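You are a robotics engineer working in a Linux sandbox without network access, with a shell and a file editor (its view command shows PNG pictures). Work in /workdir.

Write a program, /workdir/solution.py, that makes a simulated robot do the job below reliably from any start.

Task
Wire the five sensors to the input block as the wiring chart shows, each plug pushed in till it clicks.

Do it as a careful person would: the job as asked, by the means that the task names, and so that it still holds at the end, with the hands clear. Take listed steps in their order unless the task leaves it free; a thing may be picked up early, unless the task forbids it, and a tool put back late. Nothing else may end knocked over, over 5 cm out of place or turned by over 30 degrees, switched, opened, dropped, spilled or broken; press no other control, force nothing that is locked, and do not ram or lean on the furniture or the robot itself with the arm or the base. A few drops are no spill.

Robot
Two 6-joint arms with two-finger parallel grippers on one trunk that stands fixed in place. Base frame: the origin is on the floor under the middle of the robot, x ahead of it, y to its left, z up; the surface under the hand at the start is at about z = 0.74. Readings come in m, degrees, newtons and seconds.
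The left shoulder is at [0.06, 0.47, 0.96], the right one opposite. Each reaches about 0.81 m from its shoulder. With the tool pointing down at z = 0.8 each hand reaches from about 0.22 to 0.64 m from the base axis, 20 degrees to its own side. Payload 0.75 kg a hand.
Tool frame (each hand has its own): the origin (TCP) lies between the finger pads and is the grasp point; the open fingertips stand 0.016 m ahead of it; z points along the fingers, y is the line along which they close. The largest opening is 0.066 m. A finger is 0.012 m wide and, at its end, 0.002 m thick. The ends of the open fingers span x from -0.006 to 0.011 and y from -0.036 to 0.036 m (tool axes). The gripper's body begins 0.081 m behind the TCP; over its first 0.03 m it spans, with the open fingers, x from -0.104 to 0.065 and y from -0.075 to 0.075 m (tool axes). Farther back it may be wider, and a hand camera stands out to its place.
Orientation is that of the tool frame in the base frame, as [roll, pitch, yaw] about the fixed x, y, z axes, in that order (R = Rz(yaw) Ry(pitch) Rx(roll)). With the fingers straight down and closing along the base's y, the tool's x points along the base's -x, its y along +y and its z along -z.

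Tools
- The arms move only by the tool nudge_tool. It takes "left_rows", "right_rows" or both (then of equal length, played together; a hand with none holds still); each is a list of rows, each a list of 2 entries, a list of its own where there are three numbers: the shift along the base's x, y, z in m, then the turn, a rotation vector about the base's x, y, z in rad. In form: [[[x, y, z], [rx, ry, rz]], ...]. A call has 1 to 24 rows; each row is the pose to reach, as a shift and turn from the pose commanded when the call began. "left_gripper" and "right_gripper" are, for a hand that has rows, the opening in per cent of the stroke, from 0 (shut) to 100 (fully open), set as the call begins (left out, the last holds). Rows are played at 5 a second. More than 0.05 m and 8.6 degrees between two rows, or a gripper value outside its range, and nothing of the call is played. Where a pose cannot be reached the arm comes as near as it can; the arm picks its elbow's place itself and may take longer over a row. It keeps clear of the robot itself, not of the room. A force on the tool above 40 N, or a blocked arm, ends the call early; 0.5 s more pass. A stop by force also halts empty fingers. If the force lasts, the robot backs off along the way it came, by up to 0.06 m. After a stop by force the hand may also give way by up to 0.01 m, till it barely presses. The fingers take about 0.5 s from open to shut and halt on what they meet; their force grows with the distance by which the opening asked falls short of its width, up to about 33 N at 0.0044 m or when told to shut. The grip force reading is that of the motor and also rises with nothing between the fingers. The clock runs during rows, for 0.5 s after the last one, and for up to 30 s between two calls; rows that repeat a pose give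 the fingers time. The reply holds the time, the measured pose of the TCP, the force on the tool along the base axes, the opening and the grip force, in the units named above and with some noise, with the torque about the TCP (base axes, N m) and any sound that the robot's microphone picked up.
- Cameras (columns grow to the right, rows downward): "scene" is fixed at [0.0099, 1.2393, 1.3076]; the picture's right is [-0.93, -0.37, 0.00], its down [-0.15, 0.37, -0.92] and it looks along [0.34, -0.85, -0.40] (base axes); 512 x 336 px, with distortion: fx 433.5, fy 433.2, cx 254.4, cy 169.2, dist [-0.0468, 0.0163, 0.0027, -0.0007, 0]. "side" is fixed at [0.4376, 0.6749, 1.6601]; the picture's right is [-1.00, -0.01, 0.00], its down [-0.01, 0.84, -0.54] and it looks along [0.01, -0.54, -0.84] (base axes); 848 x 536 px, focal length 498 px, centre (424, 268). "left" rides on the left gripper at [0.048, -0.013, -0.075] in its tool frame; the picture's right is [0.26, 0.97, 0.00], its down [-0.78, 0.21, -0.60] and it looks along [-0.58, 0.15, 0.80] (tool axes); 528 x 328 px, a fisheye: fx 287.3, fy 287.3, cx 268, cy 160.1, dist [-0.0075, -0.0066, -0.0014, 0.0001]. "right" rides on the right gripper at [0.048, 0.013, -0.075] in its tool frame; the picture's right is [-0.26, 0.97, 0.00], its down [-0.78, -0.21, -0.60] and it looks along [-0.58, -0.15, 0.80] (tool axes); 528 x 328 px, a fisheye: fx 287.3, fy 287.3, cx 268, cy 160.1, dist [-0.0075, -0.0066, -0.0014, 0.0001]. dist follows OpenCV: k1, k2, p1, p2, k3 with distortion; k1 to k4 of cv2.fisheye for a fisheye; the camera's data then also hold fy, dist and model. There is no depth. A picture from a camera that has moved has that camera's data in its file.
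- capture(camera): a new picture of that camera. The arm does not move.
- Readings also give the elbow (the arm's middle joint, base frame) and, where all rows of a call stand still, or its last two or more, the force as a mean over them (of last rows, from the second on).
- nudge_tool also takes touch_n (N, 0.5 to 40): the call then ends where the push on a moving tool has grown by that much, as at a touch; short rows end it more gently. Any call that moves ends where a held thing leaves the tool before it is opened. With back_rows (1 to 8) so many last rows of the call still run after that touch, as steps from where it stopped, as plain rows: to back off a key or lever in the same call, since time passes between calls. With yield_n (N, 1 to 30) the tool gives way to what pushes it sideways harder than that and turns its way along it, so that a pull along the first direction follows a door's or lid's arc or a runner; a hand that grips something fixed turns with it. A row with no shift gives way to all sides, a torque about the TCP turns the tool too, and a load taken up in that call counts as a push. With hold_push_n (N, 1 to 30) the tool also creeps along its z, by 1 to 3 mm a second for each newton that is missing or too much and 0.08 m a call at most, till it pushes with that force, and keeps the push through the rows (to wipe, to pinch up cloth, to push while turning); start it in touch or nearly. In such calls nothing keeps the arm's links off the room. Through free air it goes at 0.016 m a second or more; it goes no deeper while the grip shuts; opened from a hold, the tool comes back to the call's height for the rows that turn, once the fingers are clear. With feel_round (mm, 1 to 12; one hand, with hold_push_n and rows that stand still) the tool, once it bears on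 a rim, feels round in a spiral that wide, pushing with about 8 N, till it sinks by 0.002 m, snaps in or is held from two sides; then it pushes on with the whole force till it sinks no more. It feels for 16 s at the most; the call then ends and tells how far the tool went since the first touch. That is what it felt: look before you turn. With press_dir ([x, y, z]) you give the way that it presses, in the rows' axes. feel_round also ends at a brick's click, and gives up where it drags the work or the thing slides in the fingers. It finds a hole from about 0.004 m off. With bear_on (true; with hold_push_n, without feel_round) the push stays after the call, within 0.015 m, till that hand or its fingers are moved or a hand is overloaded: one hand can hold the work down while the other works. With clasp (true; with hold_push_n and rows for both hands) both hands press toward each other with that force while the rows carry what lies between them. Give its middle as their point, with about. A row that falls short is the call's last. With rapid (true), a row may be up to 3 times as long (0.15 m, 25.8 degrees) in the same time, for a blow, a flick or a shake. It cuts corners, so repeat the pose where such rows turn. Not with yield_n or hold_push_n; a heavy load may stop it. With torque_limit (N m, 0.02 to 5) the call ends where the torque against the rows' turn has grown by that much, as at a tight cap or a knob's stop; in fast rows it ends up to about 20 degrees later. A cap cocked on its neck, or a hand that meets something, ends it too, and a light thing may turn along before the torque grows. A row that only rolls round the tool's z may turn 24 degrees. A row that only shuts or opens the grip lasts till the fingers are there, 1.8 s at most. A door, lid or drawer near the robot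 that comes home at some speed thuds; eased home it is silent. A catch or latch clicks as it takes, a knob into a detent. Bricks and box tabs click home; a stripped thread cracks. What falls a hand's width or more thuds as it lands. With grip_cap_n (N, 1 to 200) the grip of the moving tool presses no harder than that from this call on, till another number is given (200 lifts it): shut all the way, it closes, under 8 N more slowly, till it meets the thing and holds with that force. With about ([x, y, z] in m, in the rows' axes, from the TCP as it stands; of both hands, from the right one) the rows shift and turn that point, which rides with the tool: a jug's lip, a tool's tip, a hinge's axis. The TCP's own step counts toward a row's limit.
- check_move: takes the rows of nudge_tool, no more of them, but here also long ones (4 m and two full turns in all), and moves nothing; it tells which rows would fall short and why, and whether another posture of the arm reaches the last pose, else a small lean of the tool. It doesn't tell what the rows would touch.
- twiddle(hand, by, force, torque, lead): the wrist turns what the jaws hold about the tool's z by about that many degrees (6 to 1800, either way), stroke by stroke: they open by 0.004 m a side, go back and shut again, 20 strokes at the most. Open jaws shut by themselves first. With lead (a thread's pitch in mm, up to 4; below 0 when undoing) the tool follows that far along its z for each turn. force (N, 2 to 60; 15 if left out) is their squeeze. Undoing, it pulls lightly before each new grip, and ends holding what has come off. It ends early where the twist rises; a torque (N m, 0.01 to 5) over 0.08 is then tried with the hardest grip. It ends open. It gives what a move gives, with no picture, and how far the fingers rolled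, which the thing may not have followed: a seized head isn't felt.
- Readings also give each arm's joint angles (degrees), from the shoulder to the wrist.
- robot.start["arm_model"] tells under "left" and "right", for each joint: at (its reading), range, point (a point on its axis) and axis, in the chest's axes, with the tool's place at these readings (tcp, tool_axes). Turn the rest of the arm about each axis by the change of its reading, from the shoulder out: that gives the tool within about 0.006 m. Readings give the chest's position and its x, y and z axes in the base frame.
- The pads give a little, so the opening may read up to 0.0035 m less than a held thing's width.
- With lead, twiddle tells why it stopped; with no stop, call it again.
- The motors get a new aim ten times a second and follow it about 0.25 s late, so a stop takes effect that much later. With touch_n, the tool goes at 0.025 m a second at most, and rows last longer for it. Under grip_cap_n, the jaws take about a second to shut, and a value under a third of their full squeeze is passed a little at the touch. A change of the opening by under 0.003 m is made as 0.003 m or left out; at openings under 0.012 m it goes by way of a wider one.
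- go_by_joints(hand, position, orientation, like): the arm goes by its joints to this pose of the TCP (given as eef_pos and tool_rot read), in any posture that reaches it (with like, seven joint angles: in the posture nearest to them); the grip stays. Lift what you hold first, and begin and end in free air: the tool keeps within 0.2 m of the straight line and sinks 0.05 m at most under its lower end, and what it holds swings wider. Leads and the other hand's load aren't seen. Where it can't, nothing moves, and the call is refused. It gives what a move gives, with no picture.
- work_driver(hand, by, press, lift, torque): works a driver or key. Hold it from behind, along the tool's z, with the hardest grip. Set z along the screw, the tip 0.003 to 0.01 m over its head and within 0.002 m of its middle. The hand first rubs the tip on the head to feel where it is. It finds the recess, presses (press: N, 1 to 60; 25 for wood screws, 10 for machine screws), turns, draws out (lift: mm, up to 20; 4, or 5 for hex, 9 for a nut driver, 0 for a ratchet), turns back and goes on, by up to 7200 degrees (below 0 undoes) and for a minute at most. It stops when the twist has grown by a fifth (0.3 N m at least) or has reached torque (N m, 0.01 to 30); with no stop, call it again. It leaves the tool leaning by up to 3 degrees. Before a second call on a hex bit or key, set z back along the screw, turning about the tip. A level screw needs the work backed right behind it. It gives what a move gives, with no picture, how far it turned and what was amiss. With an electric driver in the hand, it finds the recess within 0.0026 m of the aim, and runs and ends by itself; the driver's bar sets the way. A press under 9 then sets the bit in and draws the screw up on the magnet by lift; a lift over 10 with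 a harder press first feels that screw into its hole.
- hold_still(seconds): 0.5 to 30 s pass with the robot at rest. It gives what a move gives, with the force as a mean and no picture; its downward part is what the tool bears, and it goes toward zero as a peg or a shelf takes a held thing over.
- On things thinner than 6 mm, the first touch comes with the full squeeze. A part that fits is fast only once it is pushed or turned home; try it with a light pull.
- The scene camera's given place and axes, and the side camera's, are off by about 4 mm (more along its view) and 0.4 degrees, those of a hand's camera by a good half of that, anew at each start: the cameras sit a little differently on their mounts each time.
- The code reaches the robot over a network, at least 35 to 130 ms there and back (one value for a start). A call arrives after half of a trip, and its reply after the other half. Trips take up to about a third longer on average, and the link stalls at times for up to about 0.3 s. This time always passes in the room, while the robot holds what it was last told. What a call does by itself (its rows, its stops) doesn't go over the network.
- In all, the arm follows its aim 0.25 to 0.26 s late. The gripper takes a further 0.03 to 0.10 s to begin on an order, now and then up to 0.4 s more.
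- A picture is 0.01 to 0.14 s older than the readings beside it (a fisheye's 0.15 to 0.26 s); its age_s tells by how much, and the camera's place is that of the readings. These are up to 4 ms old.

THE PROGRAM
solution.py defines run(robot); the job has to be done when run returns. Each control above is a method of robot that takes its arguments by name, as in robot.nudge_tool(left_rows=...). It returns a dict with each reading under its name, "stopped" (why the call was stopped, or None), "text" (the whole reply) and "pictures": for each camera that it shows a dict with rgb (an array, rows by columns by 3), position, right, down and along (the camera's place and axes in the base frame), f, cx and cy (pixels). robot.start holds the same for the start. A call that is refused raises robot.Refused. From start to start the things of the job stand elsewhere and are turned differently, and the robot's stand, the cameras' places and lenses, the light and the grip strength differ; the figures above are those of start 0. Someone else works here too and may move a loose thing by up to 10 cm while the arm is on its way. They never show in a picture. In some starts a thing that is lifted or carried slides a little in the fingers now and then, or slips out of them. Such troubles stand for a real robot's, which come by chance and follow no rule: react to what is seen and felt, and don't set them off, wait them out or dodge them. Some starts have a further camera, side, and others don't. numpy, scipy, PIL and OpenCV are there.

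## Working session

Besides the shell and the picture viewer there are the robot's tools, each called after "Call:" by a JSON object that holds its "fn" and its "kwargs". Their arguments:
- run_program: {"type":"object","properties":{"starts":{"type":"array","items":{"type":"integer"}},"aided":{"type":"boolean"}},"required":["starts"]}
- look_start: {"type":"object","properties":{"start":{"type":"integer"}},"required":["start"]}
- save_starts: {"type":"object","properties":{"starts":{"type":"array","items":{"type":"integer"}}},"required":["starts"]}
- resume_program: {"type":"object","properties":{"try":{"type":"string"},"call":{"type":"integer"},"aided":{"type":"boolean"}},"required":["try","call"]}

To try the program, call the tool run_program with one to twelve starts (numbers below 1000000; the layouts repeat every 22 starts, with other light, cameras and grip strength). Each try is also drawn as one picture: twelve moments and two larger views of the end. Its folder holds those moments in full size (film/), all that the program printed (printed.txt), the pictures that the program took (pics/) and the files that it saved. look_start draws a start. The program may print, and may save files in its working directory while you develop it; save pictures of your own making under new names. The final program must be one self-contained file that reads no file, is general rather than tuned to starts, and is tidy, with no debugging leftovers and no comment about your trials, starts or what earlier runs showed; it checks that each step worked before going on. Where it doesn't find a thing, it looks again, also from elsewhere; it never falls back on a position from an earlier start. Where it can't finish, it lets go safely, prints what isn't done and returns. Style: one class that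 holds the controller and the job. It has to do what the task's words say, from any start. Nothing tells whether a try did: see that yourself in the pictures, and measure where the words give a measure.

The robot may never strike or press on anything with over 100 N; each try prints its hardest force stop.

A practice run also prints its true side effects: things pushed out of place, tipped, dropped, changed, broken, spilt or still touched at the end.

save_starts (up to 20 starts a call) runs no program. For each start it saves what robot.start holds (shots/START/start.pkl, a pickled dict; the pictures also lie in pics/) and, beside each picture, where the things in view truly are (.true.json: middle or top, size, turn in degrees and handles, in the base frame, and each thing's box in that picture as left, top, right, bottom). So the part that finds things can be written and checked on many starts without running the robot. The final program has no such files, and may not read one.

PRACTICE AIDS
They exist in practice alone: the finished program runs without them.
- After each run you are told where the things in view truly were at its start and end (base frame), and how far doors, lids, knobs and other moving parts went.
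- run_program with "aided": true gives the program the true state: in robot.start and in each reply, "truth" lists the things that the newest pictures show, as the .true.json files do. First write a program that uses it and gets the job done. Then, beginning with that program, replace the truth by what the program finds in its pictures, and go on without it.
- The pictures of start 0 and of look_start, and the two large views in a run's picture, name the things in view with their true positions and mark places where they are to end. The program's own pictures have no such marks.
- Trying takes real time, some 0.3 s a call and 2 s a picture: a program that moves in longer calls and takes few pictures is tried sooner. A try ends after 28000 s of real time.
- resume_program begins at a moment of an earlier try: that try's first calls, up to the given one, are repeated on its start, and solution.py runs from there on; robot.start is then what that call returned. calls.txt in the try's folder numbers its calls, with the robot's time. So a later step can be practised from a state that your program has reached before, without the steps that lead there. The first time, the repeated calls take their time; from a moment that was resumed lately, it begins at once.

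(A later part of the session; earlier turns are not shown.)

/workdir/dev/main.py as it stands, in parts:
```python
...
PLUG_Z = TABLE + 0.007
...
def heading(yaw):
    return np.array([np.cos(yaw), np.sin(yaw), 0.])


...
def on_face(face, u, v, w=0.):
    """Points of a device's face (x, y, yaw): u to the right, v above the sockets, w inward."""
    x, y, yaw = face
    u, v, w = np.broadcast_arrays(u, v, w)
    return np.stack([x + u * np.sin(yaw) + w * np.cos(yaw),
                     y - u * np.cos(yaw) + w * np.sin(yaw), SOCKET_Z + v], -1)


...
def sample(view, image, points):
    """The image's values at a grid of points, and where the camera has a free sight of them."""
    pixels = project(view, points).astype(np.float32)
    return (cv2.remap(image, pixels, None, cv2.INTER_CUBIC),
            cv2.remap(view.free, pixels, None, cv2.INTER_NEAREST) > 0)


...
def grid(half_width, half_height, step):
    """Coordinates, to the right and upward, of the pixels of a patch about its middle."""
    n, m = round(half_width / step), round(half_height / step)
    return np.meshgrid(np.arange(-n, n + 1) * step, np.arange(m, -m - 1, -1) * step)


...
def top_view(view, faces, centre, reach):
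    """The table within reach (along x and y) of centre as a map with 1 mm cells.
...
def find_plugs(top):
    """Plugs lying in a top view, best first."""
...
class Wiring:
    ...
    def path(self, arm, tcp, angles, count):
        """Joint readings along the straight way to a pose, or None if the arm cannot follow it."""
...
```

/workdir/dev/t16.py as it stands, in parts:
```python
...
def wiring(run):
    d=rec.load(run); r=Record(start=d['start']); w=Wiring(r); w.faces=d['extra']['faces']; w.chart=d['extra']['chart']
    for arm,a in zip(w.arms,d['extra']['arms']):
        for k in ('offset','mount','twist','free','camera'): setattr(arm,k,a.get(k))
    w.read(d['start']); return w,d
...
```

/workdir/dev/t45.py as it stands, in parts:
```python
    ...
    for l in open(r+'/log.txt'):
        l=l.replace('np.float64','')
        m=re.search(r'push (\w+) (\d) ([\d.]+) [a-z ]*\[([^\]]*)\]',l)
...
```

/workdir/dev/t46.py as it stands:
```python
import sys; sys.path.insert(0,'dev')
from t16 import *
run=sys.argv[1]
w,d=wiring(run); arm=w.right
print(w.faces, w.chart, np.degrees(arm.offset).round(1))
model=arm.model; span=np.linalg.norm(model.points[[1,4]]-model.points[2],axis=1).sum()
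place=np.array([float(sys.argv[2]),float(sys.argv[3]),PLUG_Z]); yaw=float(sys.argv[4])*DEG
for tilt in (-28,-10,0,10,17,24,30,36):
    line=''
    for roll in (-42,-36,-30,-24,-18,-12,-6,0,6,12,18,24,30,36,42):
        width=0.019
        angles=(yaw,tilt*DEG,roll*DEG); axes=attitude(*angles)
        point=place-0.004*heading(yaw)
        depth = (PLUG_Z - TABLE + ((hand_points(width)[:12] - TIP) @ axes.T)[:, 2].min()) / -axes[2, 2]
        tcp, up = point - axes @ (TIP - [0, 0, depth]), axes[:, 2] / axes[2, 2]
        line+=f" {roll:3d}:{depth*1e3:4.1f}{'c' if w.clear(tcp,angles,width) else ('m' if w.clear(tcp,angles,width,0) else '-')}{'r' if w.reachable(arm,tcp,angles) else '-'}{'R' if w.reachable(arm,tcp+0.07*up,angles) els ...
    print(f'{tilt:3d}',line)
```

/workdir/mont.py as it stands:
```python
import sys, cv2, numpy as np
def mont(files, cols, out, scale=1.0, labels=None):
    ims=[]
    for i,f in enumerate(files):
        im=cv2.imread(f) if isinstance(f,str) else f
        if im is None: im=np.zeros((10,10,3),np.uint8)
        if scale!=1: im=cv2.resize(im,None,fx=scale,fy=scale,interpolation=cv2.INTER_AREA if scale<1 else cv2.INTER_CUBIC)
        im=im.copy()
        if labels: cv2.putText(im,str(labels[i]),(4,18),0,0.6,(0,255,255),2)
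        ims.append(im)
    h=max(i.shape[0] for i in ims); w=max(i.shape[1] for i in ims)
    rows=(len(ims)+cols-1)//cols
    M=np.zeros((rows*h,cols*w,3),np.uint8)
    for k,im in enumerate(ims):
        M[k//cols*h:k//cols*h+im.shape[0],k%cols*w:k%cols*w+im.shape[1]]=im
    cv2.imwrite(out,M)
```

Call:
{"fn": "run_program", "kwargs": {"starts": [725,747,769,791]}}

```text
start 725: the program ran to its end; ended at 69 s after 51 calls; force stops 0; side effects: none; picture: runs/063_start725/film.png
truly, at the start (base frame, m): sensor lead middle [0.419, 0.118, 0.743]; sensor plug middle [0.401, 0.453, 0.747], turned 3.0 degrees; sensor plug middle [0.436, -0.216, 0.747], turned -176.0 degrees; sensor lead middle [0.536, 0.233, 0.743]; sensor plug middle [0.488, 0.561, 0.746], turned -179.0 degrees; sensor plug middle [0.601, -0.094, 0.746], turned 8.0 degrees; sensor lead middle [0.486, 0.155, 0.743]; sensor plug middle [0.48, 0.49, 0.747], turned 0.0 degrees; sensor plug middle [0.49, -0.179, 0.747], turned -179.0 degrees; sensor lead middle [0.526, 0.193, 0.744]; sensor plug middle [0.521, 0.527, 0.746], turned -176.0 degrees; sensor plug middle [0.522, -0.141, 0.746], turned -1.0 degrees; sensor lead middle [0.562, 0.098, 0.744]; sensor plug middle [0.582, 0.432, 0.746], turned 180.0 degrees; sensor plug middle [0.543, -0.236, 0.746], turned -3.0 degrees
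truly, at the end (base frame, m): sensor lead middle [0.419, 0.118, 0.743]; sensor plug middle [0.401, 0.453, 0.747], turned 3.0 degrees; sensor plug middle [0.436, -0.216, 0.747], turned -176.0 degrees; sensor lead middle [0.536, 0.233, 0.743]; sensor plug middle [0.488, 0.561, 0.746], turned -179.0 degrees; sensor plug middle [0.601, -0.094, 0.746], turned 8.0 degrees; sensor lead middle [0.486, 0.155, 0.743]; sensor plug middle [0.48, 0.49, 0.747], turned 0.0 degrees; sensor plug middle [0.49, -0.179, 0.747], turned -179.0 degrees; sensor lead middle [0.526, 0.193, 0.744]; sensor plug middle [0.521, 0.527, 0.746], turned -176.0 degrees; sensor plug middle [0.522, -0.141, 0.746], turned -1.0 degrees; sensor lead middle [0.562, 0.098, 0.744]; sensor plug middle [0.582, 0.432, 0.746], turned 180.0 degrees; sensor plug middle [0.543, -0.236, 0.746], turned -3.0 degrees
left [ 0.6159  0.3918 -0.0079] [0.5847 0.4275 0.747 ] 90 0.92 0.0 1.47 [ 90.  10. -18.]
right [ 0.6106 -0.0461  0.0164] [ 0.5969 -0.0842  0.747 ] -81 0.78 0.39 7.26 [-81.   0.  24.]

start 747: the program ran to its end; ended at 68 s after 51 calls; force stops 0; side effects: none; picture: runs/063_start747/film.png
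truly, at the start (base frame, m): sensor lead middle [0.419, 0.118, 0.743]; sensor plug middle [0.401, 0.452, 0.747], turned 3.0 degrees; sensor plug middle [0.436, -0.216, 0.747], turned -176.0 degrees; sensor lead middle [0.536, 0.233, 0.743]; sensor plug middle [0.488, 0.561, 0.746], turned -179.0 degrees; sensor plug middle [0.601, -0.095, 0.746], turned 8.0 degrees; sensor lead middle [0.486, 0.155, 0.743]; sensor plug middle [0.48, 0.49, 0.747], turned 0.0 degrees; sensor plug middle [0.49, -0.18, 0.747], turned -179.0 degrees; sensor lead middle [0.526, 0.193, 0.744]; sensor plug middle [0.521, 0.527, 0.746], turned -176.0 degrees; sensor plug middle [0.521, -0.141, 0.746], turned -1.0 degrees; sensor lead middle [0.562, 0.098, 0.744]; sensor plug middle [0.582, 0.432, 0.746], turned 180.0 degrees; sensor plug middle [0.543, -0.236, 0.746], turned -3.0 degrees
truly, at the end (base frame, m): sensor lead middle [0.419, 0.118, 0.743]; sensor plug middle [0.401, 0.452, 0.747], turned 3.0 degrees; sensor plug middle [0.436, -0.216, 0.747], turned -176.0 degrees; sensor lead middle [0.536, 0.233, 0.743]; sensor plug middle [0.488, 0.561, 0.746], turned -179.0 degrees; sensor plug middle [0.601, -0.095, 0.746], turned 8.0 degrees; sensor lead middle [0.486, 0.155, 0.743]; sensor plug middle [0.48, 0.49, 0.747], turned 0.0 degrees; sensor plug middle [0.49, -0.18, 0.747], turned -179.0 degrees; sensor lead middle [0.526, 0.193, 0.744]; sensor plug middle [0.521, 0.527, 0.746], turned -176.0 degrees; sensor plug middle [0.521, -0.141, 0.746], turned -1.0 degrees; sensor lead middle [0.562, 0.098, 0.744]; sensor plug middle [0.582, 0.432, 0.746], turned 180.0 degrees; sensor plug middle [0.543, -0.236, 0.746], turned -3.0 degrees
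left [ 0.6157  0.3915 -0.0066] [0.5842 0.4269 0.747 ] 90 0.92 0.0 1.47 [ 90.  10. -18.]
right [ 0.6106 -0.0465  0.0168] [ 0.5967 -0.0846  0.747 ] -81 0.8 0.31 7.26 [-81.   0.  24.]

start 769: the program ran to its end; ended at 55 s after 43 calls; force stops 0; side effects: none; picture: runs/063_start769/film.png
truly, at the start (base frame, m): sensor lead middle [0.419, 0.118, 0.743]; sensor plug middle [0.401, 0.452, 0.747], turned 3.0 degrees; sensor plug middle [0.436, -0.216, 0.747], turned -176.0 degrees; sensor lead middle [0.536, 0.233, 0.743]; sensor plug middle [0.488, 0.561, 0.746], turned -179.0 degrees; sensor plug middle [0.601, -0.095, 0.746], turned 8.0 degrees; sensor lead middle [0.486, 0.155, 0.743]; sensor plug middle [0.48, 0.49, 0.747], turned 0.0 degrees; sensor plug middle [0.49, -0.18, 0.747], turned -179.0 degrees; sensor lead middle [0.526, 0.193, 0.744]; sensor plug middle [0.521, 0.527, 0.746], turned -176.0 degrees; sensor plug middle [0.521, -0.141, 0.746], turned -1.0 degrees; sensor lead middle [0.562, 0.098, 0.744]; sensor plug middle [0.582, 0.432, 0.746], turned 180.0 degrees; sensor plug middle [0.543, -0.236, 0.746], turned -3.0 degrees
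truly, at the end (base frame, m): sensor lead middle [0.419, 0.118, 0.743]; sensor plug middle [0.401, 0.452, 0.747], turned 3.0 degrees; sensor plug middle [0.436, -0.216, 0.747], turned -176.0 degrees; sensor lead middle [0.536, 0.233, 0.743]; sensor plug middle [0.488, 0.561, 0.746], turned -179.0 degrees; sensor plug middle [0.601, -0.095, 0.746], turned 8.0 degrees; sensor lead middle [0.486, 0.155, 0.743]; sensor plug middle [0.48, 0.49, 0.747], turned 0.0 degrees; sensor plug middle [0.49, -0.18, 0.747], turned -179.0 degrees; sensor lead middle [0.526, 0.193, 0.744]; sensor plug middle [0.521, 0.527, 0.746], turned -176.0 degrees; sensor plug middle [0.521, -0.141, 0.746], turned -1.0 degrees; sensor lead middle [0.562, 0.098, 0.744]; sensor plug middle [0.582, 0.432, 0.746], turned 180.0 degrees; sensor plug middle [0.543, -0.236, 0.746], turned -3.0 degrees
left [ 0.6156  0.3917 -0.0108] [0.584  0.4264 0.747 ] 89 0.89 0.0 1.47 [ 89.  10. -18.]
right [ 0.6106 -0.0463  0.0191] [ 0.5996 -0.0848  0.747 ] -78 0.84 inf inf False

start 791: the program ran to its end; ended at 69 s after 51 calls; force stops 0; side effects: none; picture: runs/063_start791/film.png
truly, at the start (base frame, m): sensor lead middle [0.419, 0.118, 0.743]; sensor plug middle [0.401, 0.453, 0.747], turned 3.0 degrees; sensor plug middle [0.436, -0.216, 0.747], turned -176.0 degrees; sensor lead middle [0.536, 0.233, 0.743]; sensor plug middle [0.488, 0.561, 0.746], turned -179.0 degrees; sensor plug middle [0.601, -0.094, 0.746], turned 8.0 degrees; sensor lead middle [0.486, 0.155, 0.743]; sensor plug middle [0.48, 0.49, 0.747], turned 0.0 degrees; sensor plug middle [0.49, -0.179, 0.747], turned -179.0 degrees; sensor lead middle [0.526, 0.193, 0.744]; sensor plug middle [0.521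, 0.527, 0.746], turned -176.0 degrees; sensor plug middle [0.522, -0.141, 0.746], turned -1.0 degrees; sensor lead middle [0.562, 0.098, 0.744]; sensor plug middle [0.582, 0.432, 0.746], turned 180.0 degrees; sensor plug middle [0.543, -0.236, 0.746], turned -3.0 degrees
truly, at the end (base frame, m): sensor lead middle [0.419, 0.118, 0.743]; sensor plug middle [0.401, 0.453, 0.747], turned 3.0 degrees; sensor plug middle [0.436, -0.216, 0.747], turned -176.0 degrees; sensor lead middle [0.536, 0.233, 0.743]; sensor plug middle [0.488, 0.561, 0.746], turned -179.0 degrees; sensor plug middle [0.601, -0.094, 0.746], turned 8.0 degrees; sensor lead middle [0.486, 0.155, 0.743]; sensor plug middle [0.48, 0.49, 0.747], turned 0.0 degrees; sensor plug middle [0.49, -0.179, 0.747], turned -179.0 degrees; sensor lead middle [0.526, 0.193, 0.744]; sensor plug middle [0.521, 0.527, 0.746], turned -176.0 degrees; sensor plug middle [0.522, -0.141, 0.746], turned -1.0 degrees; sensor lead middle [0.562, 0.098, 0.744]; sensor plug middle [0.582, 0.432, 0.746], turned 180.0 degrees; sensor plug middle [0.543, -0.236, 0.746], turned -3.0 degrees
left [ 0.616   0.3915 -0.0057] [0.5849 0.4259 0.747 ] 89 0.9 0.0 1.47 [ 89.  10. -18.]
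right [ 0.6106 -0.0462  0.0186] [ 0.5996 -0.0855  0.747 ] -79 0.82 inf inf False
```

```bash
cd /workdir && for f in runs/04[5-9]_start*/log.txt; do n=${f%/log.txt}; s=${n##*start}; if [ $((s%22)) = 21 ]; then echo "== $n"; grep -E "survey right" $f | head -1 | grep -oE "\(0\.(59|60)[0-9]*, -0\.0[0-9]*, -?[0-9]*, np.float64\([0-9.]*\)"; grep -E "close right.*\[ ?0\.(59|60)|pick right \(array\(\[ ?0\.(59|60)" $f | head -3 | sed 's/np.float64//g; s/array//g' | cut -c1-190; fi; done; python3 dev/t46.py 063_start769 0.5946 -0.085 -82;  python3 dev/t46.py 063_start769 0.5996 -0.085 -79 | tail -8
```

```text
== runs/045_start351
(0.603, -0.084, -82, np.float64(0.77)
== runs/046_start351
(0.603, -0.085, -82, np.float64(0.81)
== runs/046_start373
(0.599, -0.086, -79, np.float64(0.89)
[60]   close right 0.88 [(([ 0.5944, -0.0649]), -77, (0.88))]
[60] pick right (([ 0.5944, -0.0649,  0.747 ]), -77, (0.88)) (0.0, (7.26), (([-77.,   0.,  24.]), 0.019, (0.0)))
== runs/046_start395
(0.598, -0.085, -80, np.float64(0.84)
== runs/046_start417
(0.599, -0.086, -80, np.float64(0.91)
[68]   close right 0.87 [(([ 0.5959, -0.0664]), -77, (0.89))]
[68] pick right (([ 0.5959, -0.0664,  0.747 ]), -77, (0.89)) (0.0, (7.26), (([-77.,   0.,  24.]), 0.019, (0.0)))
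== runs/048_start351
[54]   close right 0.72 [(([ 0.5942, -0.068 ]), 97, (0.67))]
[57]   close right 0.72 [(([ 0.5942, -0.068 ]), 97, (0.67))]
[57] pick right (([ 0.5942, -0.068 ,  0.747 ]), 97, (0.67)) ((0.94), (7.43), (([ 97.,  10., -24.]), 0.019, (0.0)))
== runs/048_start395
(0.599, -0.083, -81, np.float64(0.83)
[53]   close right 0.83 [(([ 0.5993, -0.0848]), -81, (0.85))]
[53] pick right (([ 0.5993, -0.0848,  0.747 ]), -81, (0.85)) ((0.03), (18.47), (([-81.,   0.,  30.]), 0.019, (0.0)))
== runs/048_start417
(0.599, -0.084, -80, np.float64(0.89)
[53]   close right 0.89 [(([ 0.5996, -0.0852]), -79, (0.91))]
[53] pick right (([ 0.5996, -0.0852,  0.747 ]), -79, (0.91)) (inf, inf, False)
[63]   close right 0.85 [(([ 0.598 , -0.0846]), -79, (0.9))]
== runs/048_start439
(0.598, -0.086, -81, np.float64(0.89)
[74]   close right 0.89 [(([ 0.5986, -0.0859]), -80, (0.9))]
[74] pick right (([ 0.5986, -0.0859,  0.747 ]), -80, (0.9)) (0.0, (18.47), (([-80.,   0.,  30.]), 0.019, (0.0)))
== runs/048_start461
(0.599, -0.085, -80, np.float64(0.85)
[45]   close right 0.85 [(([ 0.5993, -0.0852]), -80, (0.85))]
[45] pick right (([ 0.5993, -0.0852,  0.747 ]), -80, (0.85)) ((0.04), (18.47), (([-80.,   0.,  30.]), 0.019, (0.0)))
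== runs/048_start483
(0.599, -0.085, -81, np.float64(0.89)
[45]   close right 0.89 [(([ 0.5987, -0.0853]), -79, (0.88))]
[45] pick right (([ 0.5987, -0.0853,  0.747 ]), -79, (0.88)) (0.0, (18.47), (([-79.,   0.,  30.]), 0.019, (0.0)))
== runs/049_start351
(0.602, -0.086, -79, np.float64(0.89)
[62]   close right 0.87 [(([ 0.5983, -0.0651]), -75, (0.84))]
[62] pick right (([ 0.5983, -0.0651,  0.747 ]), -75, (0.84)) ((0.32), (18.47), (([-75.,   0.,  30.]), 0.019, (0.0)))
== runs/049_start505
(0.599, -0.085, -78, np.float64(0.89)
[45]   close right 0.89 [(([ 0.5996, -0.0853]), -76, (0.8))]
[47]   close right 0.89 [(([ 0.5996, -0.0853]), -76, (0.8)), (([ 0.5984, -0.0859]), -79, (0.91))]
[47] pick right (([ 0.5984, -0.0859,  0.747 ]), -79, (0.91)) (0.0, (18.47), (([-79.,   0.,  30.]), 0.019, (0.0)))
== runs/049_start527
(0.599, -0.086, -79, np.float64(0.89)
[53]   close right 0.89 [(([ 0.6002, -0.0864]), -76, (0.83))]
[53] pick right (([ 0.6002, -0.0864,  0.747 ]), -76, (0.83)) ((0.4), (18.47), (([-76.,   0.,  30.]), 0.019, (0.0)))
{'rail': array([ 0.61561529,  0.39166131, -0.01076998]), 'block': array([ 0.61059324, -0.04625532,  0.01913609])} [0.82102134 0.12101865 0.15870966] [-0.   0.  -0.2  2.3 -0.2  1.6]
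-28  -42:-3.8--- -36:-2.4--- -30:-1.1--- -24: 0.1--- -18: 1.3--- -12: 2.6---  -6: 3.8---   0: 5.2---   6: 3.8--R  12: 2.6-rR  18: 1.3-rR  24: 0.1-rR  30:-1.1crR  36:-2.4crR  42:-3.8c-R
-10  -42:-1.9--- -36:-0.6--- -30: 0.5--- -24: 1.7--- -18: 2.8--- -12: 3.9---  -6: 5.0---   0: 6.2---   6: 5.0---  12: 3.9--R  18: 2.8mrR  24: 1.7crR  30: 0.5crR  36:-0.6crR  42:-1.9crR
  0  -42:-0.9--- -36: 0.3--- -30: 1.4--- -24: 2.5--- -18: 3.6--- -12: 4.7---  -6: 5.8---   0: 7.0---   6: 5.8---  12: 4.7---  18: 3.6m-R  24: 2.5crR  30: 1.4crR  36: 0.3crR  42:-0.9crR
 10  -42:-1.9--- -36:-0.6--- -30: 0.5--- -24: 1.7--- -18: 2.8--- -12: 3.9---  -6: 5.0---   0: 6.2---   6: 5.0---  12: 3.9---  18: 2.8c--  24: 1.7c-R  30: 0.5crR  36:-0.6crR  42:-1.9crR
 17  -42:-2.6--- -36:-1.3--- -30:-0.1--- -24: 1.1--- -18: 2.2--- -12: 3.3---  -6: 4.5---   0: 5.7---   6: 4.5---  12: 3.3---  18: 2.2c--  24: 1.1c--  30:-0.1c-R  36:-1.3c-R  42:-2.6crR
 24  -42:-3.3--- -36:-2.0--- -30:-0.7--- -24: 0.5--- -18: 1.7--- -12: 2.8---  -6: 4.1---   0: 5.3---   6: 4.1---  12: 2.8m--  18: 1.7c--  24: 0.5c--  30:-0.7c--  36:-2.0c--  42:-3.3c-R
 30  -42:-4.1--- -36:-2.7--- -30:-1.3--- -24:-0.1--- -18: 1.2--- -12: 2.4---  -6: 3.7---   0: 5.1---   6: 3.7---  12: 2.4m--  18: 1.2c--  24:-0.1c--  30:-1.3c--  36:-2.7c--  42:-4.1c--
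 36  -42:-4.9--- -36:-3.4--- -30:-2.0--- -24:-0.6--- -18: 0.7--- -12: 2.0---  -6: 3.4---   0: 4.9---   6: 3.4---  12: 2.0---  18: 0.7---  24:-0.6c--  30:-2.0c--  36:-3.4c--  42:-4.9c--
-28  -42:-3.8--- -36:-2.4--- -30:-1.1--- -24: 0.1--- -18: 1.3--- -12: 2.6---  -6: 3.8---   0: 5.2---   6: 3.8---  12: 2.6-rR  18: 1.3-rR  24: 0.1-rR  30:-1.1-rR  36:-2.4mrR  42:-3.8crR
-10  -42:-1.9--- -36:-0.6--- -30: 0.5--- -24: 1.7--- -18: 2.8--- -12: 3.9---  -6: 5.0---   0: 6.2---   6: 5.0---  12: 3.9--R  18: 2.8-rR  24: 1.7mrR  30: 0.5crR  36:-0.6crR  42:-1.9crR
  0  -42:-0.9--- -36: 0.3--- -30: 1.4--- -24: 2.5--- -18: 3.6--- -12: 4.7---  -6: 5.8---   0: 7.0---   6: 5.8---  12: 4.7---  18: 3.6--R  24: 2.5mrR  30: 1.4crR  36: 0.3crR  42:-0.9crR
 10  -42:-1.9--- -36:-0.6--- -30: 0.5--- -24: 1.7--- -18: 2.8--- -12: 3.9---  -6: 5.0---   0: 6.2---   6: 5.0---  12: 3.9---  18: 2.8m--  24: 1.7m-R  30: 0.5crR  36:-0.6crR  42:-1.9crR
 17  -42:-2.6--- -36:-1.3--- -30:-0.1--- -24: 1.1--- -18: 2.2--- -12: 3.3---  -6: 4.5---   0: 5.7---   6: 4.5---  12: 3.3---  18: 2.2m--  24: 1.1c--  30:-0.1c-R  36:-1.3c-R  42:-2.6crR
 24  -42:-3.3--- -36:-2.0--- -30:-0.7--- -24: 0.5--- -18: 1.7--- -12: 2.8---  -6: 4.1---   0: 5.3---   6: 4.1---  12: 2.8---  18: 1.7m--  24: 0.5c--  30:-0.7c--  36:-2.0c-R  42:-3.3c-R
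 30  -42:-4.1--- -36:-2.7--- -30:-1.3--- -24:-0.1--- -18: 1.2--- -12: 2.4---  -6: 3.7---   0: 5.1---   6: 3.7---  12: 2.4---  18: 1.2m--  24:-0.1c--  30:-1.3c--  36:-2.7c--  42:-4.1c--
 36  -42:-4.9--- -36:-3.4--- -30:-2.0--- -24:-0.6--- -18: 0.7--- -12: 2.0---  -6: 3.4---   0: 4.9---   6: 3.4---  12: 2.0---  18: 0.7---  24:-0.6c--  30:-2.0c--  36:-3.4c--  42:-4.9c--
```

```bash
cd /workdir && python3 - <<'EOF'
import sys; sys.path.insert(0,'dev'); sys.path.insert(0,'.')
from t16 import *
from mont import mont
ims=[];lab=[]
for run in ('063_start725','063_start769','063_start791','049_start505'):
    w,d=wiring(run)
    for v in d['views']:
        if v.arm=='right' and 35<v.call<60:
            c=np.array([0.59,-0.085,PLUG_Z])
            top=top_view(v,w.faces,c,(0.07,0.07))
            ps=[p for p in find_plugs(top) if p.place[0]>0.57]
            if not ps: continue
            u,vv=grid(0.04,0.05,0.00025)
            rgb,_=sample(v,v.rgb,np.dstack([c[0]+u,c[1]-vv,0*u+PLUG_Z]))
            im=np.clip(rgb[...,::-1],0,255).astype(np.uint8).copy()
            px=lambda p:(int((p[0]-c[0]+0.04)/0.00025),int((p[1]-c[1]+0.05)/0.00025))
            for p in ps: cv2.line(im,px(p.place-0.025*heading(p.yaw)),px(p.place+0.0245*heading(p.yaw)),(0,0,255),1)
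            f=w.faces['block']; cv2.line(im,px(on_face(f,-0.1,0)),px(on_face(f,0.1,0)),(0,255,0),1)
            ims.append(im); lab.append(f'{run[-3:]}:{v.call} {ps[0].place[0]:.4f} {ps[0].score:.2f}'); print(lab[-1],v.place.round(3))
mont(ims[:10],5,'v/a.png',0.8,lab)
EOF
```

```text
725:47 0.5966 0.74 [ 0.503 -0.103  1.095]
725:51 0.5996 0.79 [ 0.528 -0.14   1.104]
769:39 0.5967 0.78 [ 0.503 -0.101  1.098]
769:43 0.5996 0.84 [ 0.529 -0.138  1.107]
791:47 0.5960 0.76 [ 0.504 -0.103  1.095]
791:51 0.5996 0.84 [ 0.528 -0.14   1.107]
505:39 0.5959 0.76 [ 0.503 -0.101  1.1  ]
505:43 0.5991 0.89 [ 0.524 -0.138  1.11 ]
505:45 0.5994 0.79 [ 0.531 -0.087  0.965]
505:47 0.5984 0.91 [ 0.579 -0.069  0.999]
```

View /workdir/v/a.png

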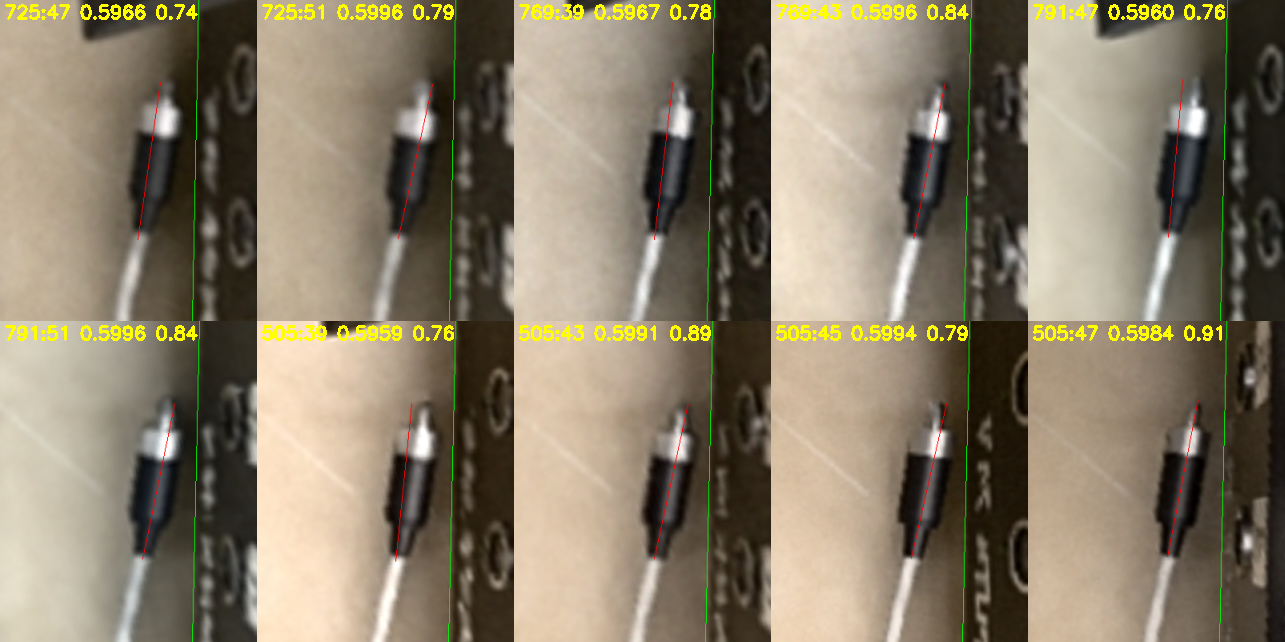

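```bash
cd /workdir && cp dev/final_v2.py solution.py && wc solution.py && cat build.sh && diff <(grep -v '# dev$' dev/main.py) solution.py | head -20
```

```text
 1434  9223 74460 solution.py
#!/bin/bash
grep -v '# dev$' /workdir/dev/main.py > /workdir/solution.py
python3 -m py_compile /workdir/solution.py && awk 'length>120 {print "long", FNR}' /workdir/solution.py; wc -l /workdir/solution.py; grep -n 'print(' /workdir/solution.py
```

```bash
cd /workdir && sed -n 1,420p solution.py
```

```text
"""Wire five sensors to an input block as the wiring chart shows."""
from contextlib import suppress
from itertools import product
from types import SimpleNamespace as Record

import cv2
import numpy as np
from scipy.ndimage import binary_fill_holes, distance_transform_edt, map_coordinates
from scipy.optimize import least_squares, linear_sum_assignment, minimize
from scipy.spatial.transform import Rotation

# Lengths are in m, angles in rad.
DEG = np.pi / 180
TABLE = 0.74
SOCKET_Z = TABLE + 0.05
PLUG_Z = TABLE + 0.007
SENSORS = {'BEAM': (190, 145, 30), 'GUARD': (165, 35, 25), 'AIR': (25, 80, 170),
           'DISC': (25, 130, 60), 'SPEED': (185, 180, 165)}
BEIGE = np.array([185., 160., 120.])
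SLOTS = {'rail': (np.arange(5) - 2) * 0.052, 'block': (np.arange(6) - 2.5) * 0.042}
LABEL_V, RING_W = 0.0226, 0.0014
# Half width, front, back and top of the boxes that a device fills.
BOXES = {'rail': [(0.125, 0, 0.04, 0.0865), (0.12, 0.005, 0.035, 0.1065), (0.145, -0.002, 0.042, 0.021)],
         'block': [(0.127, 0, 0.038, 0.0865)]}
PLUG_BOX = (0.008, -0.045, 0, 0.0585)
CHART_LEAN, CHART_SWATCH, CHART_NUMBER = 30 * DEG, -0.166, 0.128
CHART_ROWS = 0.2215 - 0.0408 * np.arange(5)
DIGIT_RATIO = 0.44
# Rear, front, radius and lightness of a plug's cable, boot, body, collar and pin.
PLUG_PARTS = [(-0.05, -0.025, 0.0025, 1.1), (-0.025, -0.015, 0.0037, 0.35), (-0.015, 0.0075, 0.0068, 0.3),
              (0.0075, 0.016, 0.0062, 1), (0.016, 0.0245, 0.0025, 0.9)]
LEAD_SPAN = 0.667
CELL = 0.001

DOWN = np.diag([-1., 1., -1.])
JOINTS = [0, 1, 3, 4, 5, 6]
DEAD_BAND = np.array([0.1, 0.62, 0.38, 0.1, 0.2, 0.08]) * DEG
STIFFNESS = np.array([75., 200., 260., 50., 113., 12.])
TIP = np.array([0.0036, 0, 0.016])
STROKE = 0.066
STAND_FRONT, STAND_TOP = 0.188, 0.848
GRIP_GAPS = (0.0105, 0.0133)
# How far a held plug's middle is before the face, from just short of the socket till the fingers have slid along it.
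BEFORE, RIM, HALF_IN, SEATED, SLID = 0.028, 0.0226, 0.020, 0.017, 0.0095
# The farthest that the aim may lie from the tool before the arm counts as blocked.
MOST_SAG = 0.078
CARRY_Z = TABLE + 0.075
TUG = 0.03
# Points to look down on for plugs: how far before the devices, and how far out from the middle.
SURVEY = [(0.16, 0.30), (0.06, 0.33), (0.10, 0.16), (0.14, 0.44), (0.24, 0.22), (0.17, 0.06)]
TILTS = np.array([10, 17, 24, 30, 36, 0, -10, -28]) * DEG
ROLLS = (0, 12, -12, 24, -24)


# ---------------------------------------------------------------- geometry

def spin(vector):
    return cv2.Rodrigues(np.asarray(vector, float))[0]


def turn_between(start, end):
    return Rotation.from_matrix(end @ start.T).as_rotvec()


def wrap(angle):
    return (angle + np.pi) % (2 * np.pi) - np.pi


def heading(yaw):
    return np.array([np.cos(yaw), np.sin(yaw), 0.])


def attitude(yaw, tilt, roll):
    """Tool axes: the camera faces along yaw, tilt swings the fingers ahead, roll to the left."""
    return Rotation.from_euler('ZXY', [yaw, roll, -tilt]).as_matrix() @ DOWN


def angles_of(axes):
    yaw, roll, tilt = Rotation.from_matrix(axes @ DOWN).as_euler('ZXY')
    return np.array([yaw, -tilt, roll])


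def square_up(matrix):
    u, _, vt = np.linalg.svd(np.asarray(matrix, float))
    return u @ vt


def forward(model, q):
    """TCP, tool axes and Jacobian at the joint angles q."""
    axes, shift, lines, points = np.eye(3), np.zeros(3), [], []
    for line, point, angle in zip(model.lines, model.points, q - model.q):
        lines.append(axes @ line)
        points.append(axes @ point + shift)
        step = spin(line * angle)
        shift = shift + axes @ (point - step @ point)
        axes = axes @ step
    tcp, lines = axes @ model.tcp + shift, np.array(lines)
    return tcp, axes @ model.axes, np.vstack([np.cross(lines, tcp - points).T, lines.T])


def inverse(model, tcp, axes, q):
    """Joint angles near q for a pose, or None if it is out of reach."""
    for _ in range(25):
        at, has, jacobian = forward(model, q)
        error = np.r_[tcp - at, turn_between(has, axes)]
        if np.abs(error).max() < 2e-5:
            return q if np.all((q > model.low) & (q < model.high)) else None
        step = np.linalg.solve(jacobian.T @ jacobian + 1e-6 * np.eye(6), jacobian.T @ error)
        q = q + step * min(1, 0.3 / np.abs(step).max())
    return None


def on_face(face, u, v, w=0.):
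    """Points of a device's face (x, y, yaw): u to the right, v above the sockets, w inward."""
    x, y, yaw = face
    u, v, w = np.broadcast_arrays(u, v, w)
    return np.stack([x + u * np.sin(yaw) + w * np.cos(yaw),
                     y - u * np.cos(yaw) + w * np.sin(yaw), SOCKET_Z + v], -1)


def on_chart(foot, u, v):
    """Points of the chart, which leans back from its foot (x, y, yaw): u to the right, v up the sheet."""
    return on_face(foot, u, TABLE - SOCKET_Z + v * np.cos(CHART_LEAN), v * np.sin(CHART_LEAN))


# ---------------------------------------------------------------- pictures

def project(view, points):
    """Pixels of points in a hand camera's fisheye picture."""
    local = (np.asarray(points, float) - view.place) @ view.axes
    radius = np.hypot(local[..., 0], local[..., 1]) + 1e-12
    angle = np.arctan2(radius, local[..., 2])
    scale = view.f * angle * np.polyval(view.lens, np.minimum(angle, 1.3) ** 2) / radius
    return view.centre + local[..., :2] * scale[..., None]


def sample(view, image, points):
    """The image's values at a grid of points, and where the camera has a free sight of them."""
    pixels = project(view, points).astype(np.float32)
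    return (cv2.remap(image, pixels, None, cv2.INTER_CUBIC),
            cv2.remap(view.free, pixels, None, cv2.INTER_NEAREST) > 0)


def grey(rgb):
    return rgb.mean(-1)


def vividness(rgb):
    return rgb.max(-1) - rgb.min(-1)


def hue(rgb, reference):
    ratio = np.log((np.maximum(rgb, 0) + 12) / (reference + 12)).astype(np.float32)
    return ratio[..., ::2] - ratio[..., 1:2]


def mosaic(views, images, points):
    """The mean of several pictures at a grid of points, and where any of them has a free sight."""
    samples = [sample(view, image, points) for view, image in zip(views, images)]
    count = np.sum([seen for _, seen in samples], 0, dtype=np.float32)
    total = np.sum([np.atleast_3d(patch) * seen[..., None] for patch, seen in samples], 0)
    return total / np.maximum(count, 1)[..., None], count > 0


def best_match(image, seen, pattern):
    """Correlation, column and row (to a fraction of a pixel) of the pattern's best place in what is seen."""
    image, pattern, seen = np.atleast_3d(image), np.atleast_3d(pattern), seen.astype(np.float32)
    slide = lambda a, b: cv2.matchTemplate(np.ascontiguousarray(a), np.ascontiguousarray(b), cv2.TM_CCORR)
    box = np.ones(pattern.shape[:2], np.float32)
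    count = np.maximum(slide(seen, box), 1)
    both = spread = own = 0
    for a, b in zip(np.moveaxis(image, -1, 0), np.moveaxis(pattern, -1, 0)):
        a, b = (a - a.mean()) * seen, b - b.mean()
        sum_a, sum_b = slide(a, box), slide(seen, b)
        both = both + slide(a, b) - sum_a * sum_b / count
        spread = spread + slide(a * a, box) - sum_a ** 2 / count
        own = own + slide(seen, b * b) - sum_b ** 2 / count
    scores = both / np.sqrt(np.maximum(spread * own, 1e-6)) * np.clip(2 * count / box.size - 0.6, 0, 1)
    _, score, _, (j, i) = cv2.minMaxLoc(scores)
    if not (0 < i < scores.shape[0] - 1 and 0 < j < scores.shape[1] - 1):
        return -1, j, i
    top = lambda a, b, c: 0.5 * (a - c) / min(a - 2 * b + c, -1e-9)
    return score, j + top(*scores[i, j - 1:j + 2]), i + top(*scores[i - 1:i + 2, j])


def grid(half_width, half_height, step):
    """Coordinates, to the right and upward, of the pixels of a patch about its middle."""
    n, m = round(half_width / step), round(half_height / step)
    return np.meshgrid(np.arange(-n, n + 1) * step, np.arange(m, -m - 1, -1) * step)


def render(painter, u, v, step):
    """A painter's picture on a grid, with smooth edges."""
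    thirds = (-step / 3, 0, step / 3)
    return np.mean([painter(u + a, v + b) for a in thirds for b in thirds], 0).astype(np.float32)


def paint_face(kind, u, v):
    image = np.empty(u.shape + (3,))
    image[:] = BEIGE
    if kind == 'block':
        image[(abs(u) < 0.127) & (v > -0.048)] = 35
    for index, slot in enumerate(SLOTS[kind]):
        across, radius = abs(u - slot), np.hypot(u - slot, v)
        if kind == 'block':
            image[(across < 0.01025) & (abs(v - LABEL_V) < 0.00825)] = 150
        else:
            image[(across < 0.020) & (v > -0.027)] = list(SENSORS.values())[index]
            image[(across < 0.0177) & (abs(v - LABEL_V) < 0.0065)] = 150
            image[radius < 0.0033] = 40
        image[(radius > 0.0075) & (radius < 0.0097)] = 170
    return image


def find_face(view, kind, y):
    """Search a picture for a device near y. Gives the score and the face (x, y, yaw)."""
    step, drop = 0.003, -0.009
    u, v = grid(0.141, 0.045, step)
    pattern = cv2.GaussianBlur(render(lambda a, b: paint_face(kind, a, b), u, v + drop, step), (0, 0), 0.6)
    table = np.median(view.rgb[view.free > 0], 0)
    if kind == 'rail':
        image, pattern = hue(view.rgb, table), hue(pattern, BEIGE)
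    else:
        image, pattern = grey(view.rgb), grey(pattern)
    wide, high = grid(0.42, 0.069, step)
    best = (-1, None)
    for x in np.arange(0.40, 0.72, 0.025):
        for yaw in np.arange(-16, 17, 4) * DEG:
            score, j, i = best_match(*sample(view, image, on_face((x, y, yaw), wide, high + drop)), pattern)
            if score > best[0]:
                middle = on_face((x, y, yaw), wide[0, 0] + j * step - u[0, 0], high[0, 0] - i * step - v[0, 0])
                ray = middle - view.place
                middle = view.place + ray * (SOCKET_Z - view.place[2]) / ray[2]
                best = (score, np.array([middle[0], middle[1], yaw]))
    return best


def face_marks(view, kind, face, reach):
    """Socket rings and labels seen within reach of their expected places, as (u, v, w, column, row)."""
    step, marks = 0.0005, []
    for index, slot in enumerate(SLOTS[kind]):
        white = kind == 'rail' and index == 4
        channel = grey if kind == 'block' or white else vividness
        label = (LABEL_V, 0, 0.0145 if kind == 'block' else 0.0195, 0.010)
        for v0, w0, width, height in [(0, 0, 0.007, 0.007)] if white else [(0, -RING_W, 0.013, 0.013), label]:
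            corner = project(view, on_face(face, slot + np.array([0, step, 0]), v0 + np.array([0, 0, step]), w0))
            across, down = np.linalg.norm(corner[1:] - corner[0], axis=1)
            wide, high = grid(width + reach, height + reach, step)
            patch, seen = sample(view, view.rgb, on_face(face, slot + wide, v0 + high, w0))
            if min(across, down) < 0.2 or seen.mean() < 0.3:
                continue
            u, v = grid(width, height, step)
            pattern = channel(render(lambda a, b: paint_face(kind, a, b), slot + u, v0 + v, step))
            pattern = cv2.GaussianBlur(pattern, (0, 0), 0.7 / across, sigmaY=0.7 / down)
            score, j, i = best_match(channel(patch), seen, pattern)
            if score > 0.55 and seen[int(i):int(i) + u.shape[0], int(j):int(j) + u.shape[1]].mean() > 0.95:
                found = on_face(face, slot + wide[0, 0] + j * step - u[0, 0], v0 + high[0, 0] - i * step - v[0, 0], w0)
                marks.append([slot, v0, w0, *project(view, found)])
    return np.array(marks).reshape(-1, 5)


def paint_chart(u, v):
    image = np.full(u.shape + (3,), 200.)
    for row in CHART_ROWS:
        image[(abs(v - row) < 0.0165) & (abs(u - CHART_SWATCH) < 0.0165)] = 110
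        image[(abs(v - row) < 0.011) & (abs(u + 0.098) < 0.042)] = 130
        image[(abs(v - row) < 0.0165) & (abs(u - CHART_NUMBER) < 0.0235)] = 30
        image[(abs(v - row) < 0.012) & (abs(u - CHART_NUMBER) < 0.007)] = 120
    return image


def find_chart(views):
    """Search pictures for the chart. Gives the score and the middle of its foot as (x, y, yaw)."""
    step, rise = 0.005, CHART_ROWS.mean()
    u, v = grid(0.19, 0.11, step)
    pattern = cv2.GaussianBlur(grey(render(paint_chart, u, v + rise, step)), (0, 0), 0.6)
    images = [cv2.GaussianBlur(view.rgb.min(-1), (0, 0), 1) for view in views]
    wide, high = grid(0.52, 0.125, step)
    best = (-1, None)
    for x in np.arange(0.48, 0.88, 0.016):
        for yaw in np.arange(-36, 37, 6) * DEG:
            foot = (x, views[0].place[1], yaw)
            score, j, _ = best_match(*mosaic(views, images, on_chart(foot, wide, high + rise)), pattern)
            if score > best[0]:
                best = (score, np.r_[on_chart(foot, wide[0, 0] + j * step - u[0, 0], 0)[:2], yaw])

    def misfit(foot):
        patch, seen = mosaic(views, images, on_chart(foot, u, v + rise))
        return -np.corrcoef(patch[seen, 0], pattern[seen])[0, 1]

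    if best[1] is None:
        return best
    fit = minimize(misfit, best[1], method='Nelder-Mead', options=dict(
        initial_simplex=best[1] + np.diag([0.01, 0.005, 0.05, 0])[:, :3], xatol=3e-4, fatol=1e-3))
    return -fit.fun, fit.x


def read_chart(views, foot, digits):
    """The input's index for each sensor's index, or None where a row is not legible."""
    step, hues, scores = 0.001, [], []
    for row in CHART_ROWS:
        u, v = grid(0.008, 0.008, step)
        colours = [mosaic(views, [view.rgb for view in views], on_chart(foot, u + shift, v + row + 0.004))
                   for shift in (CHART_SWATCH, 0.03)]
        if not all(seen.any() for _, seen in colours):
            return None
        hues.append(hue(*[np.median(patch[seen], 0) for patch, seen in colours]))
        u, v = grid(0.02, 0.022, step)
        patches = [sample(view, grey(view.rgb), on_chart(foot, u + CHART_NUMBER, v + row)) for view in views]
        scores.append([max(best_match(*patch, -digit)[0] for patch in patches) for digit in digits])
    known = hue(np.array(list(SENSORS.values())), np.full(3, 180))
    _, rows = linear_sum_assignment(np.linalg.norm(known[:, None] - hues, axis=-1))
    scores = np.array(scores)[rows]
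    second, first = np.sort(scores)[:, -2:].T
    inputs = scores.argmax(1)
    return inputs if len(set(inputs)) == 5 and first.min() > 0.6 and (first - second).min() > 0.03 else None


def block_digits(views, face):
    """The numbers over the block's inputs, at the size of those on the chart."""
    u, v = grid(0.011, 0.015, 0.001)
    digits = []
    for slot in SLOTS['block']:
        points = on_face(face, slot + u * DIGIT_RATIO, LABEL_V + v * DIGIT_RATIO)
        sights = [(*sample(view, grey(view.rgb), points), np.linalg.norm(view.place - points[0, 0])) for view in views]
        patch = min(sights, key=lambda sight: sight[2] - 10 * sight[1].mean())[0]
        digits.append(cv2.GaussianBlur(patch, (0, 0), 0.7))
    return digits


def solid(face, box, spacing=0.02):
    """Points all over a box (half width, front, back, top above the table) that stands at a face."""
    half, front, back, top = box
    u = np.linspace(-half, half, int(2 * half / spacing) + 2)
    return on_face(face, *np.meshgrid(u, TABLE - SOCKET_Z + np.array([0.007, top]), [front, back])).reshape(-1, 3)


def top_view(view, faces, centre, reach):
    """The table within reach (along x and y) of centre as a map with 1 mm cells.

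    Its tones are lightness and warmth, both 1 on the bare top, also in shade; table marks the top's extent,
    and washed is the part of the picture that is too bright to show colours.
    """
    free = view.free.copy()
    for kind, face in faces.items():
        for box in BOXES[kind]:
            cv2.fillConvexPoly(free, cv2.convexHull(project(view, solid(face, box)).round().astype(np.int32)), 0)
    u, v = grid(*reach, CELL)
    points = np.dstack([centre[0] + u, centre[1] - v, 0 * u + PLUG_Z])
    rgb, seen = sample(Record(**{**vars(view), 'free': free}), view.rgb, points)
    colours = rgb[seen] if seen.any() else rgb.reshape(-1, 3)
    warm = colours[:, 0] - colours[:, 2]
    rgb = rgb / (np.median(colours[warm >= np.percentile(warm, 45)], 0) + 1)
    pale = np.clip((rgb[..., 2] - rgb[..., 0]) / (0.27 * np.maximum(grey(rgb), 0.3)), 0, 1)
    wood = cv2.erode((seen & (cv2.blur(pale, (3, 3)) < 0.3) & (grey(rgb) > 0.3)).astype(np.float32), np.ones((3, 3)))
    blur = lambda image: cv2.GaussianBlur(image, (0, 0), 7) + 0.02
    light = np.minimum(grey(rgb) * blur(wood) / blur(grey(rgb) * wood), 1.15)
    matt = cv2.morphologyEx(light, cv2.MORPH_OPEN, np.ones((5, 5), np.uint8))
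    bare = (1 - pale) * np.clip((light - 0.3) / 0.25, 0, 1)
    table, patches = np.zeros(seen.shape, np.uint8), cv2.morphologyEx(wood, cv2.MORPH_OPEN, np.ones((5, 5)))
    if patches.any():
        cv2.fillConvexPoly(table, cv2.convexHull(cv2.findNonZero(patches)), 1)
    return Record(tones=np.dstack([matt, bare]).astype(np.float32), seen=seen, table=seen & (table > 0),
                  washed=np.mean(colours[:, 1] > 250), origin=points[0, 0, :2], camera=view.place)


def read_map(top, image, poses, u, v):
    """A top view's values at u ahead and v to the left of each pose (x, y, yaw)."""
    x, y, yaw = np.reshape(poses, (-1, 3)).T[..., None]
    u, v = u.ravel(), v.ravel()
    cells = (np.dstack([x + u * np.cos(yaw) - v * np.sin(yaw), y + u * np.sin(yaw) + v * np.cos(yaw)])
             - top.origin) / CELL
    return cv2.remap(image.astype(np.float32), cells.astype(np.float32), None, cv2.INTER_LINEAR)


def paint_plug(u, v):
    """Tones of a plug that points along u."""
    tones = np.ones(u.shape + (2,))
    for rear, front, radius, light in PLUG_PARTS:
        tones[(u > rear) & (u <= front) & (abs(v) < radius)] = (light, 0)
    return tones


def plug_matcher(top, step):
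    """A function that tells how well plugs lying at poses (x, y, yaw) fit a top view."""
    u, v = grid(0.033, 0.0105, step)
    u, share = u - 0.003, np.array([1, 0.5 * (1 - top.washed) ** 2])
    pattern = render(paint_plug, u, v, max(step, 0.002)).reshape(1, -1, 2)
    image = np.dstack([top.tones, top.seen, top.table]).astype(np.float32)

    def match(poses):
        patch = read_map(top, image, poses, u, v)
        seen = np.where(pattern[..., 1:] < 0.2, patch[..., 2:3], patch[..., 3:]) > 0.99
        weight = seen / np.maximum(seen.sum(1, keepdims=True), 1)
        a, b = [c - (c * weight).sum(1, keepdims=True) for c in (patch[..., :2], pattern)]
        total = lambda c: (c * weight * share).sum((1, 2))
        trust = np.clip(2.5 * seen.mean((1, 2)) - 1.1, 0, 1)
        return trust * total(a * b) / np.sqrt(total(a * a) * total(b * b) + 1e-6)

    return match


def find_plugs(top):
    """Plugs lying in a top view, best first."""
    dark = (top.tones[..., 0] < 0.72) & top.seen
    spots = (cv2.blur(np.float32(dark), (5, 5)) > 0.8) & (cv2.blur(np.float32(top.table & ~dark), (35, 35)) > 0.15)
    spots = top.origin + np.argwhere(spots[::3, ::3])[:, ::-1] * 3 * CELL
    rough, fine, yaws = plug_matcher(top, 0.003), plug_matcher(top, 0.001), np.arange(0, 360, 10) * DEG
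    guesses = []
    for spot in spots[:2000]:
        poses = np.c_[spot + 0.004 * np.c_[np.cos(yaws), np.sin(yaws)], yaws]
        scores = rough(poses)
        guesses.append((scores.max(), poses[scores.argmax()]))
    plugs, tried = [], []
    for score, pose in sorted(guesses, key=lambda guess: -guess[0]):
        if score < 0.45 or any(np.linalg.norm((pose - other)[:2]) < 0.008 and abs(wrap(pose - other)[2]) < 0.5
                               for other in tried):
            continue
        tried.append(pose)
        fit = minimize(lambda p: -fine(p)[0], pose, method='Nelder-Mead', options=dict(
```

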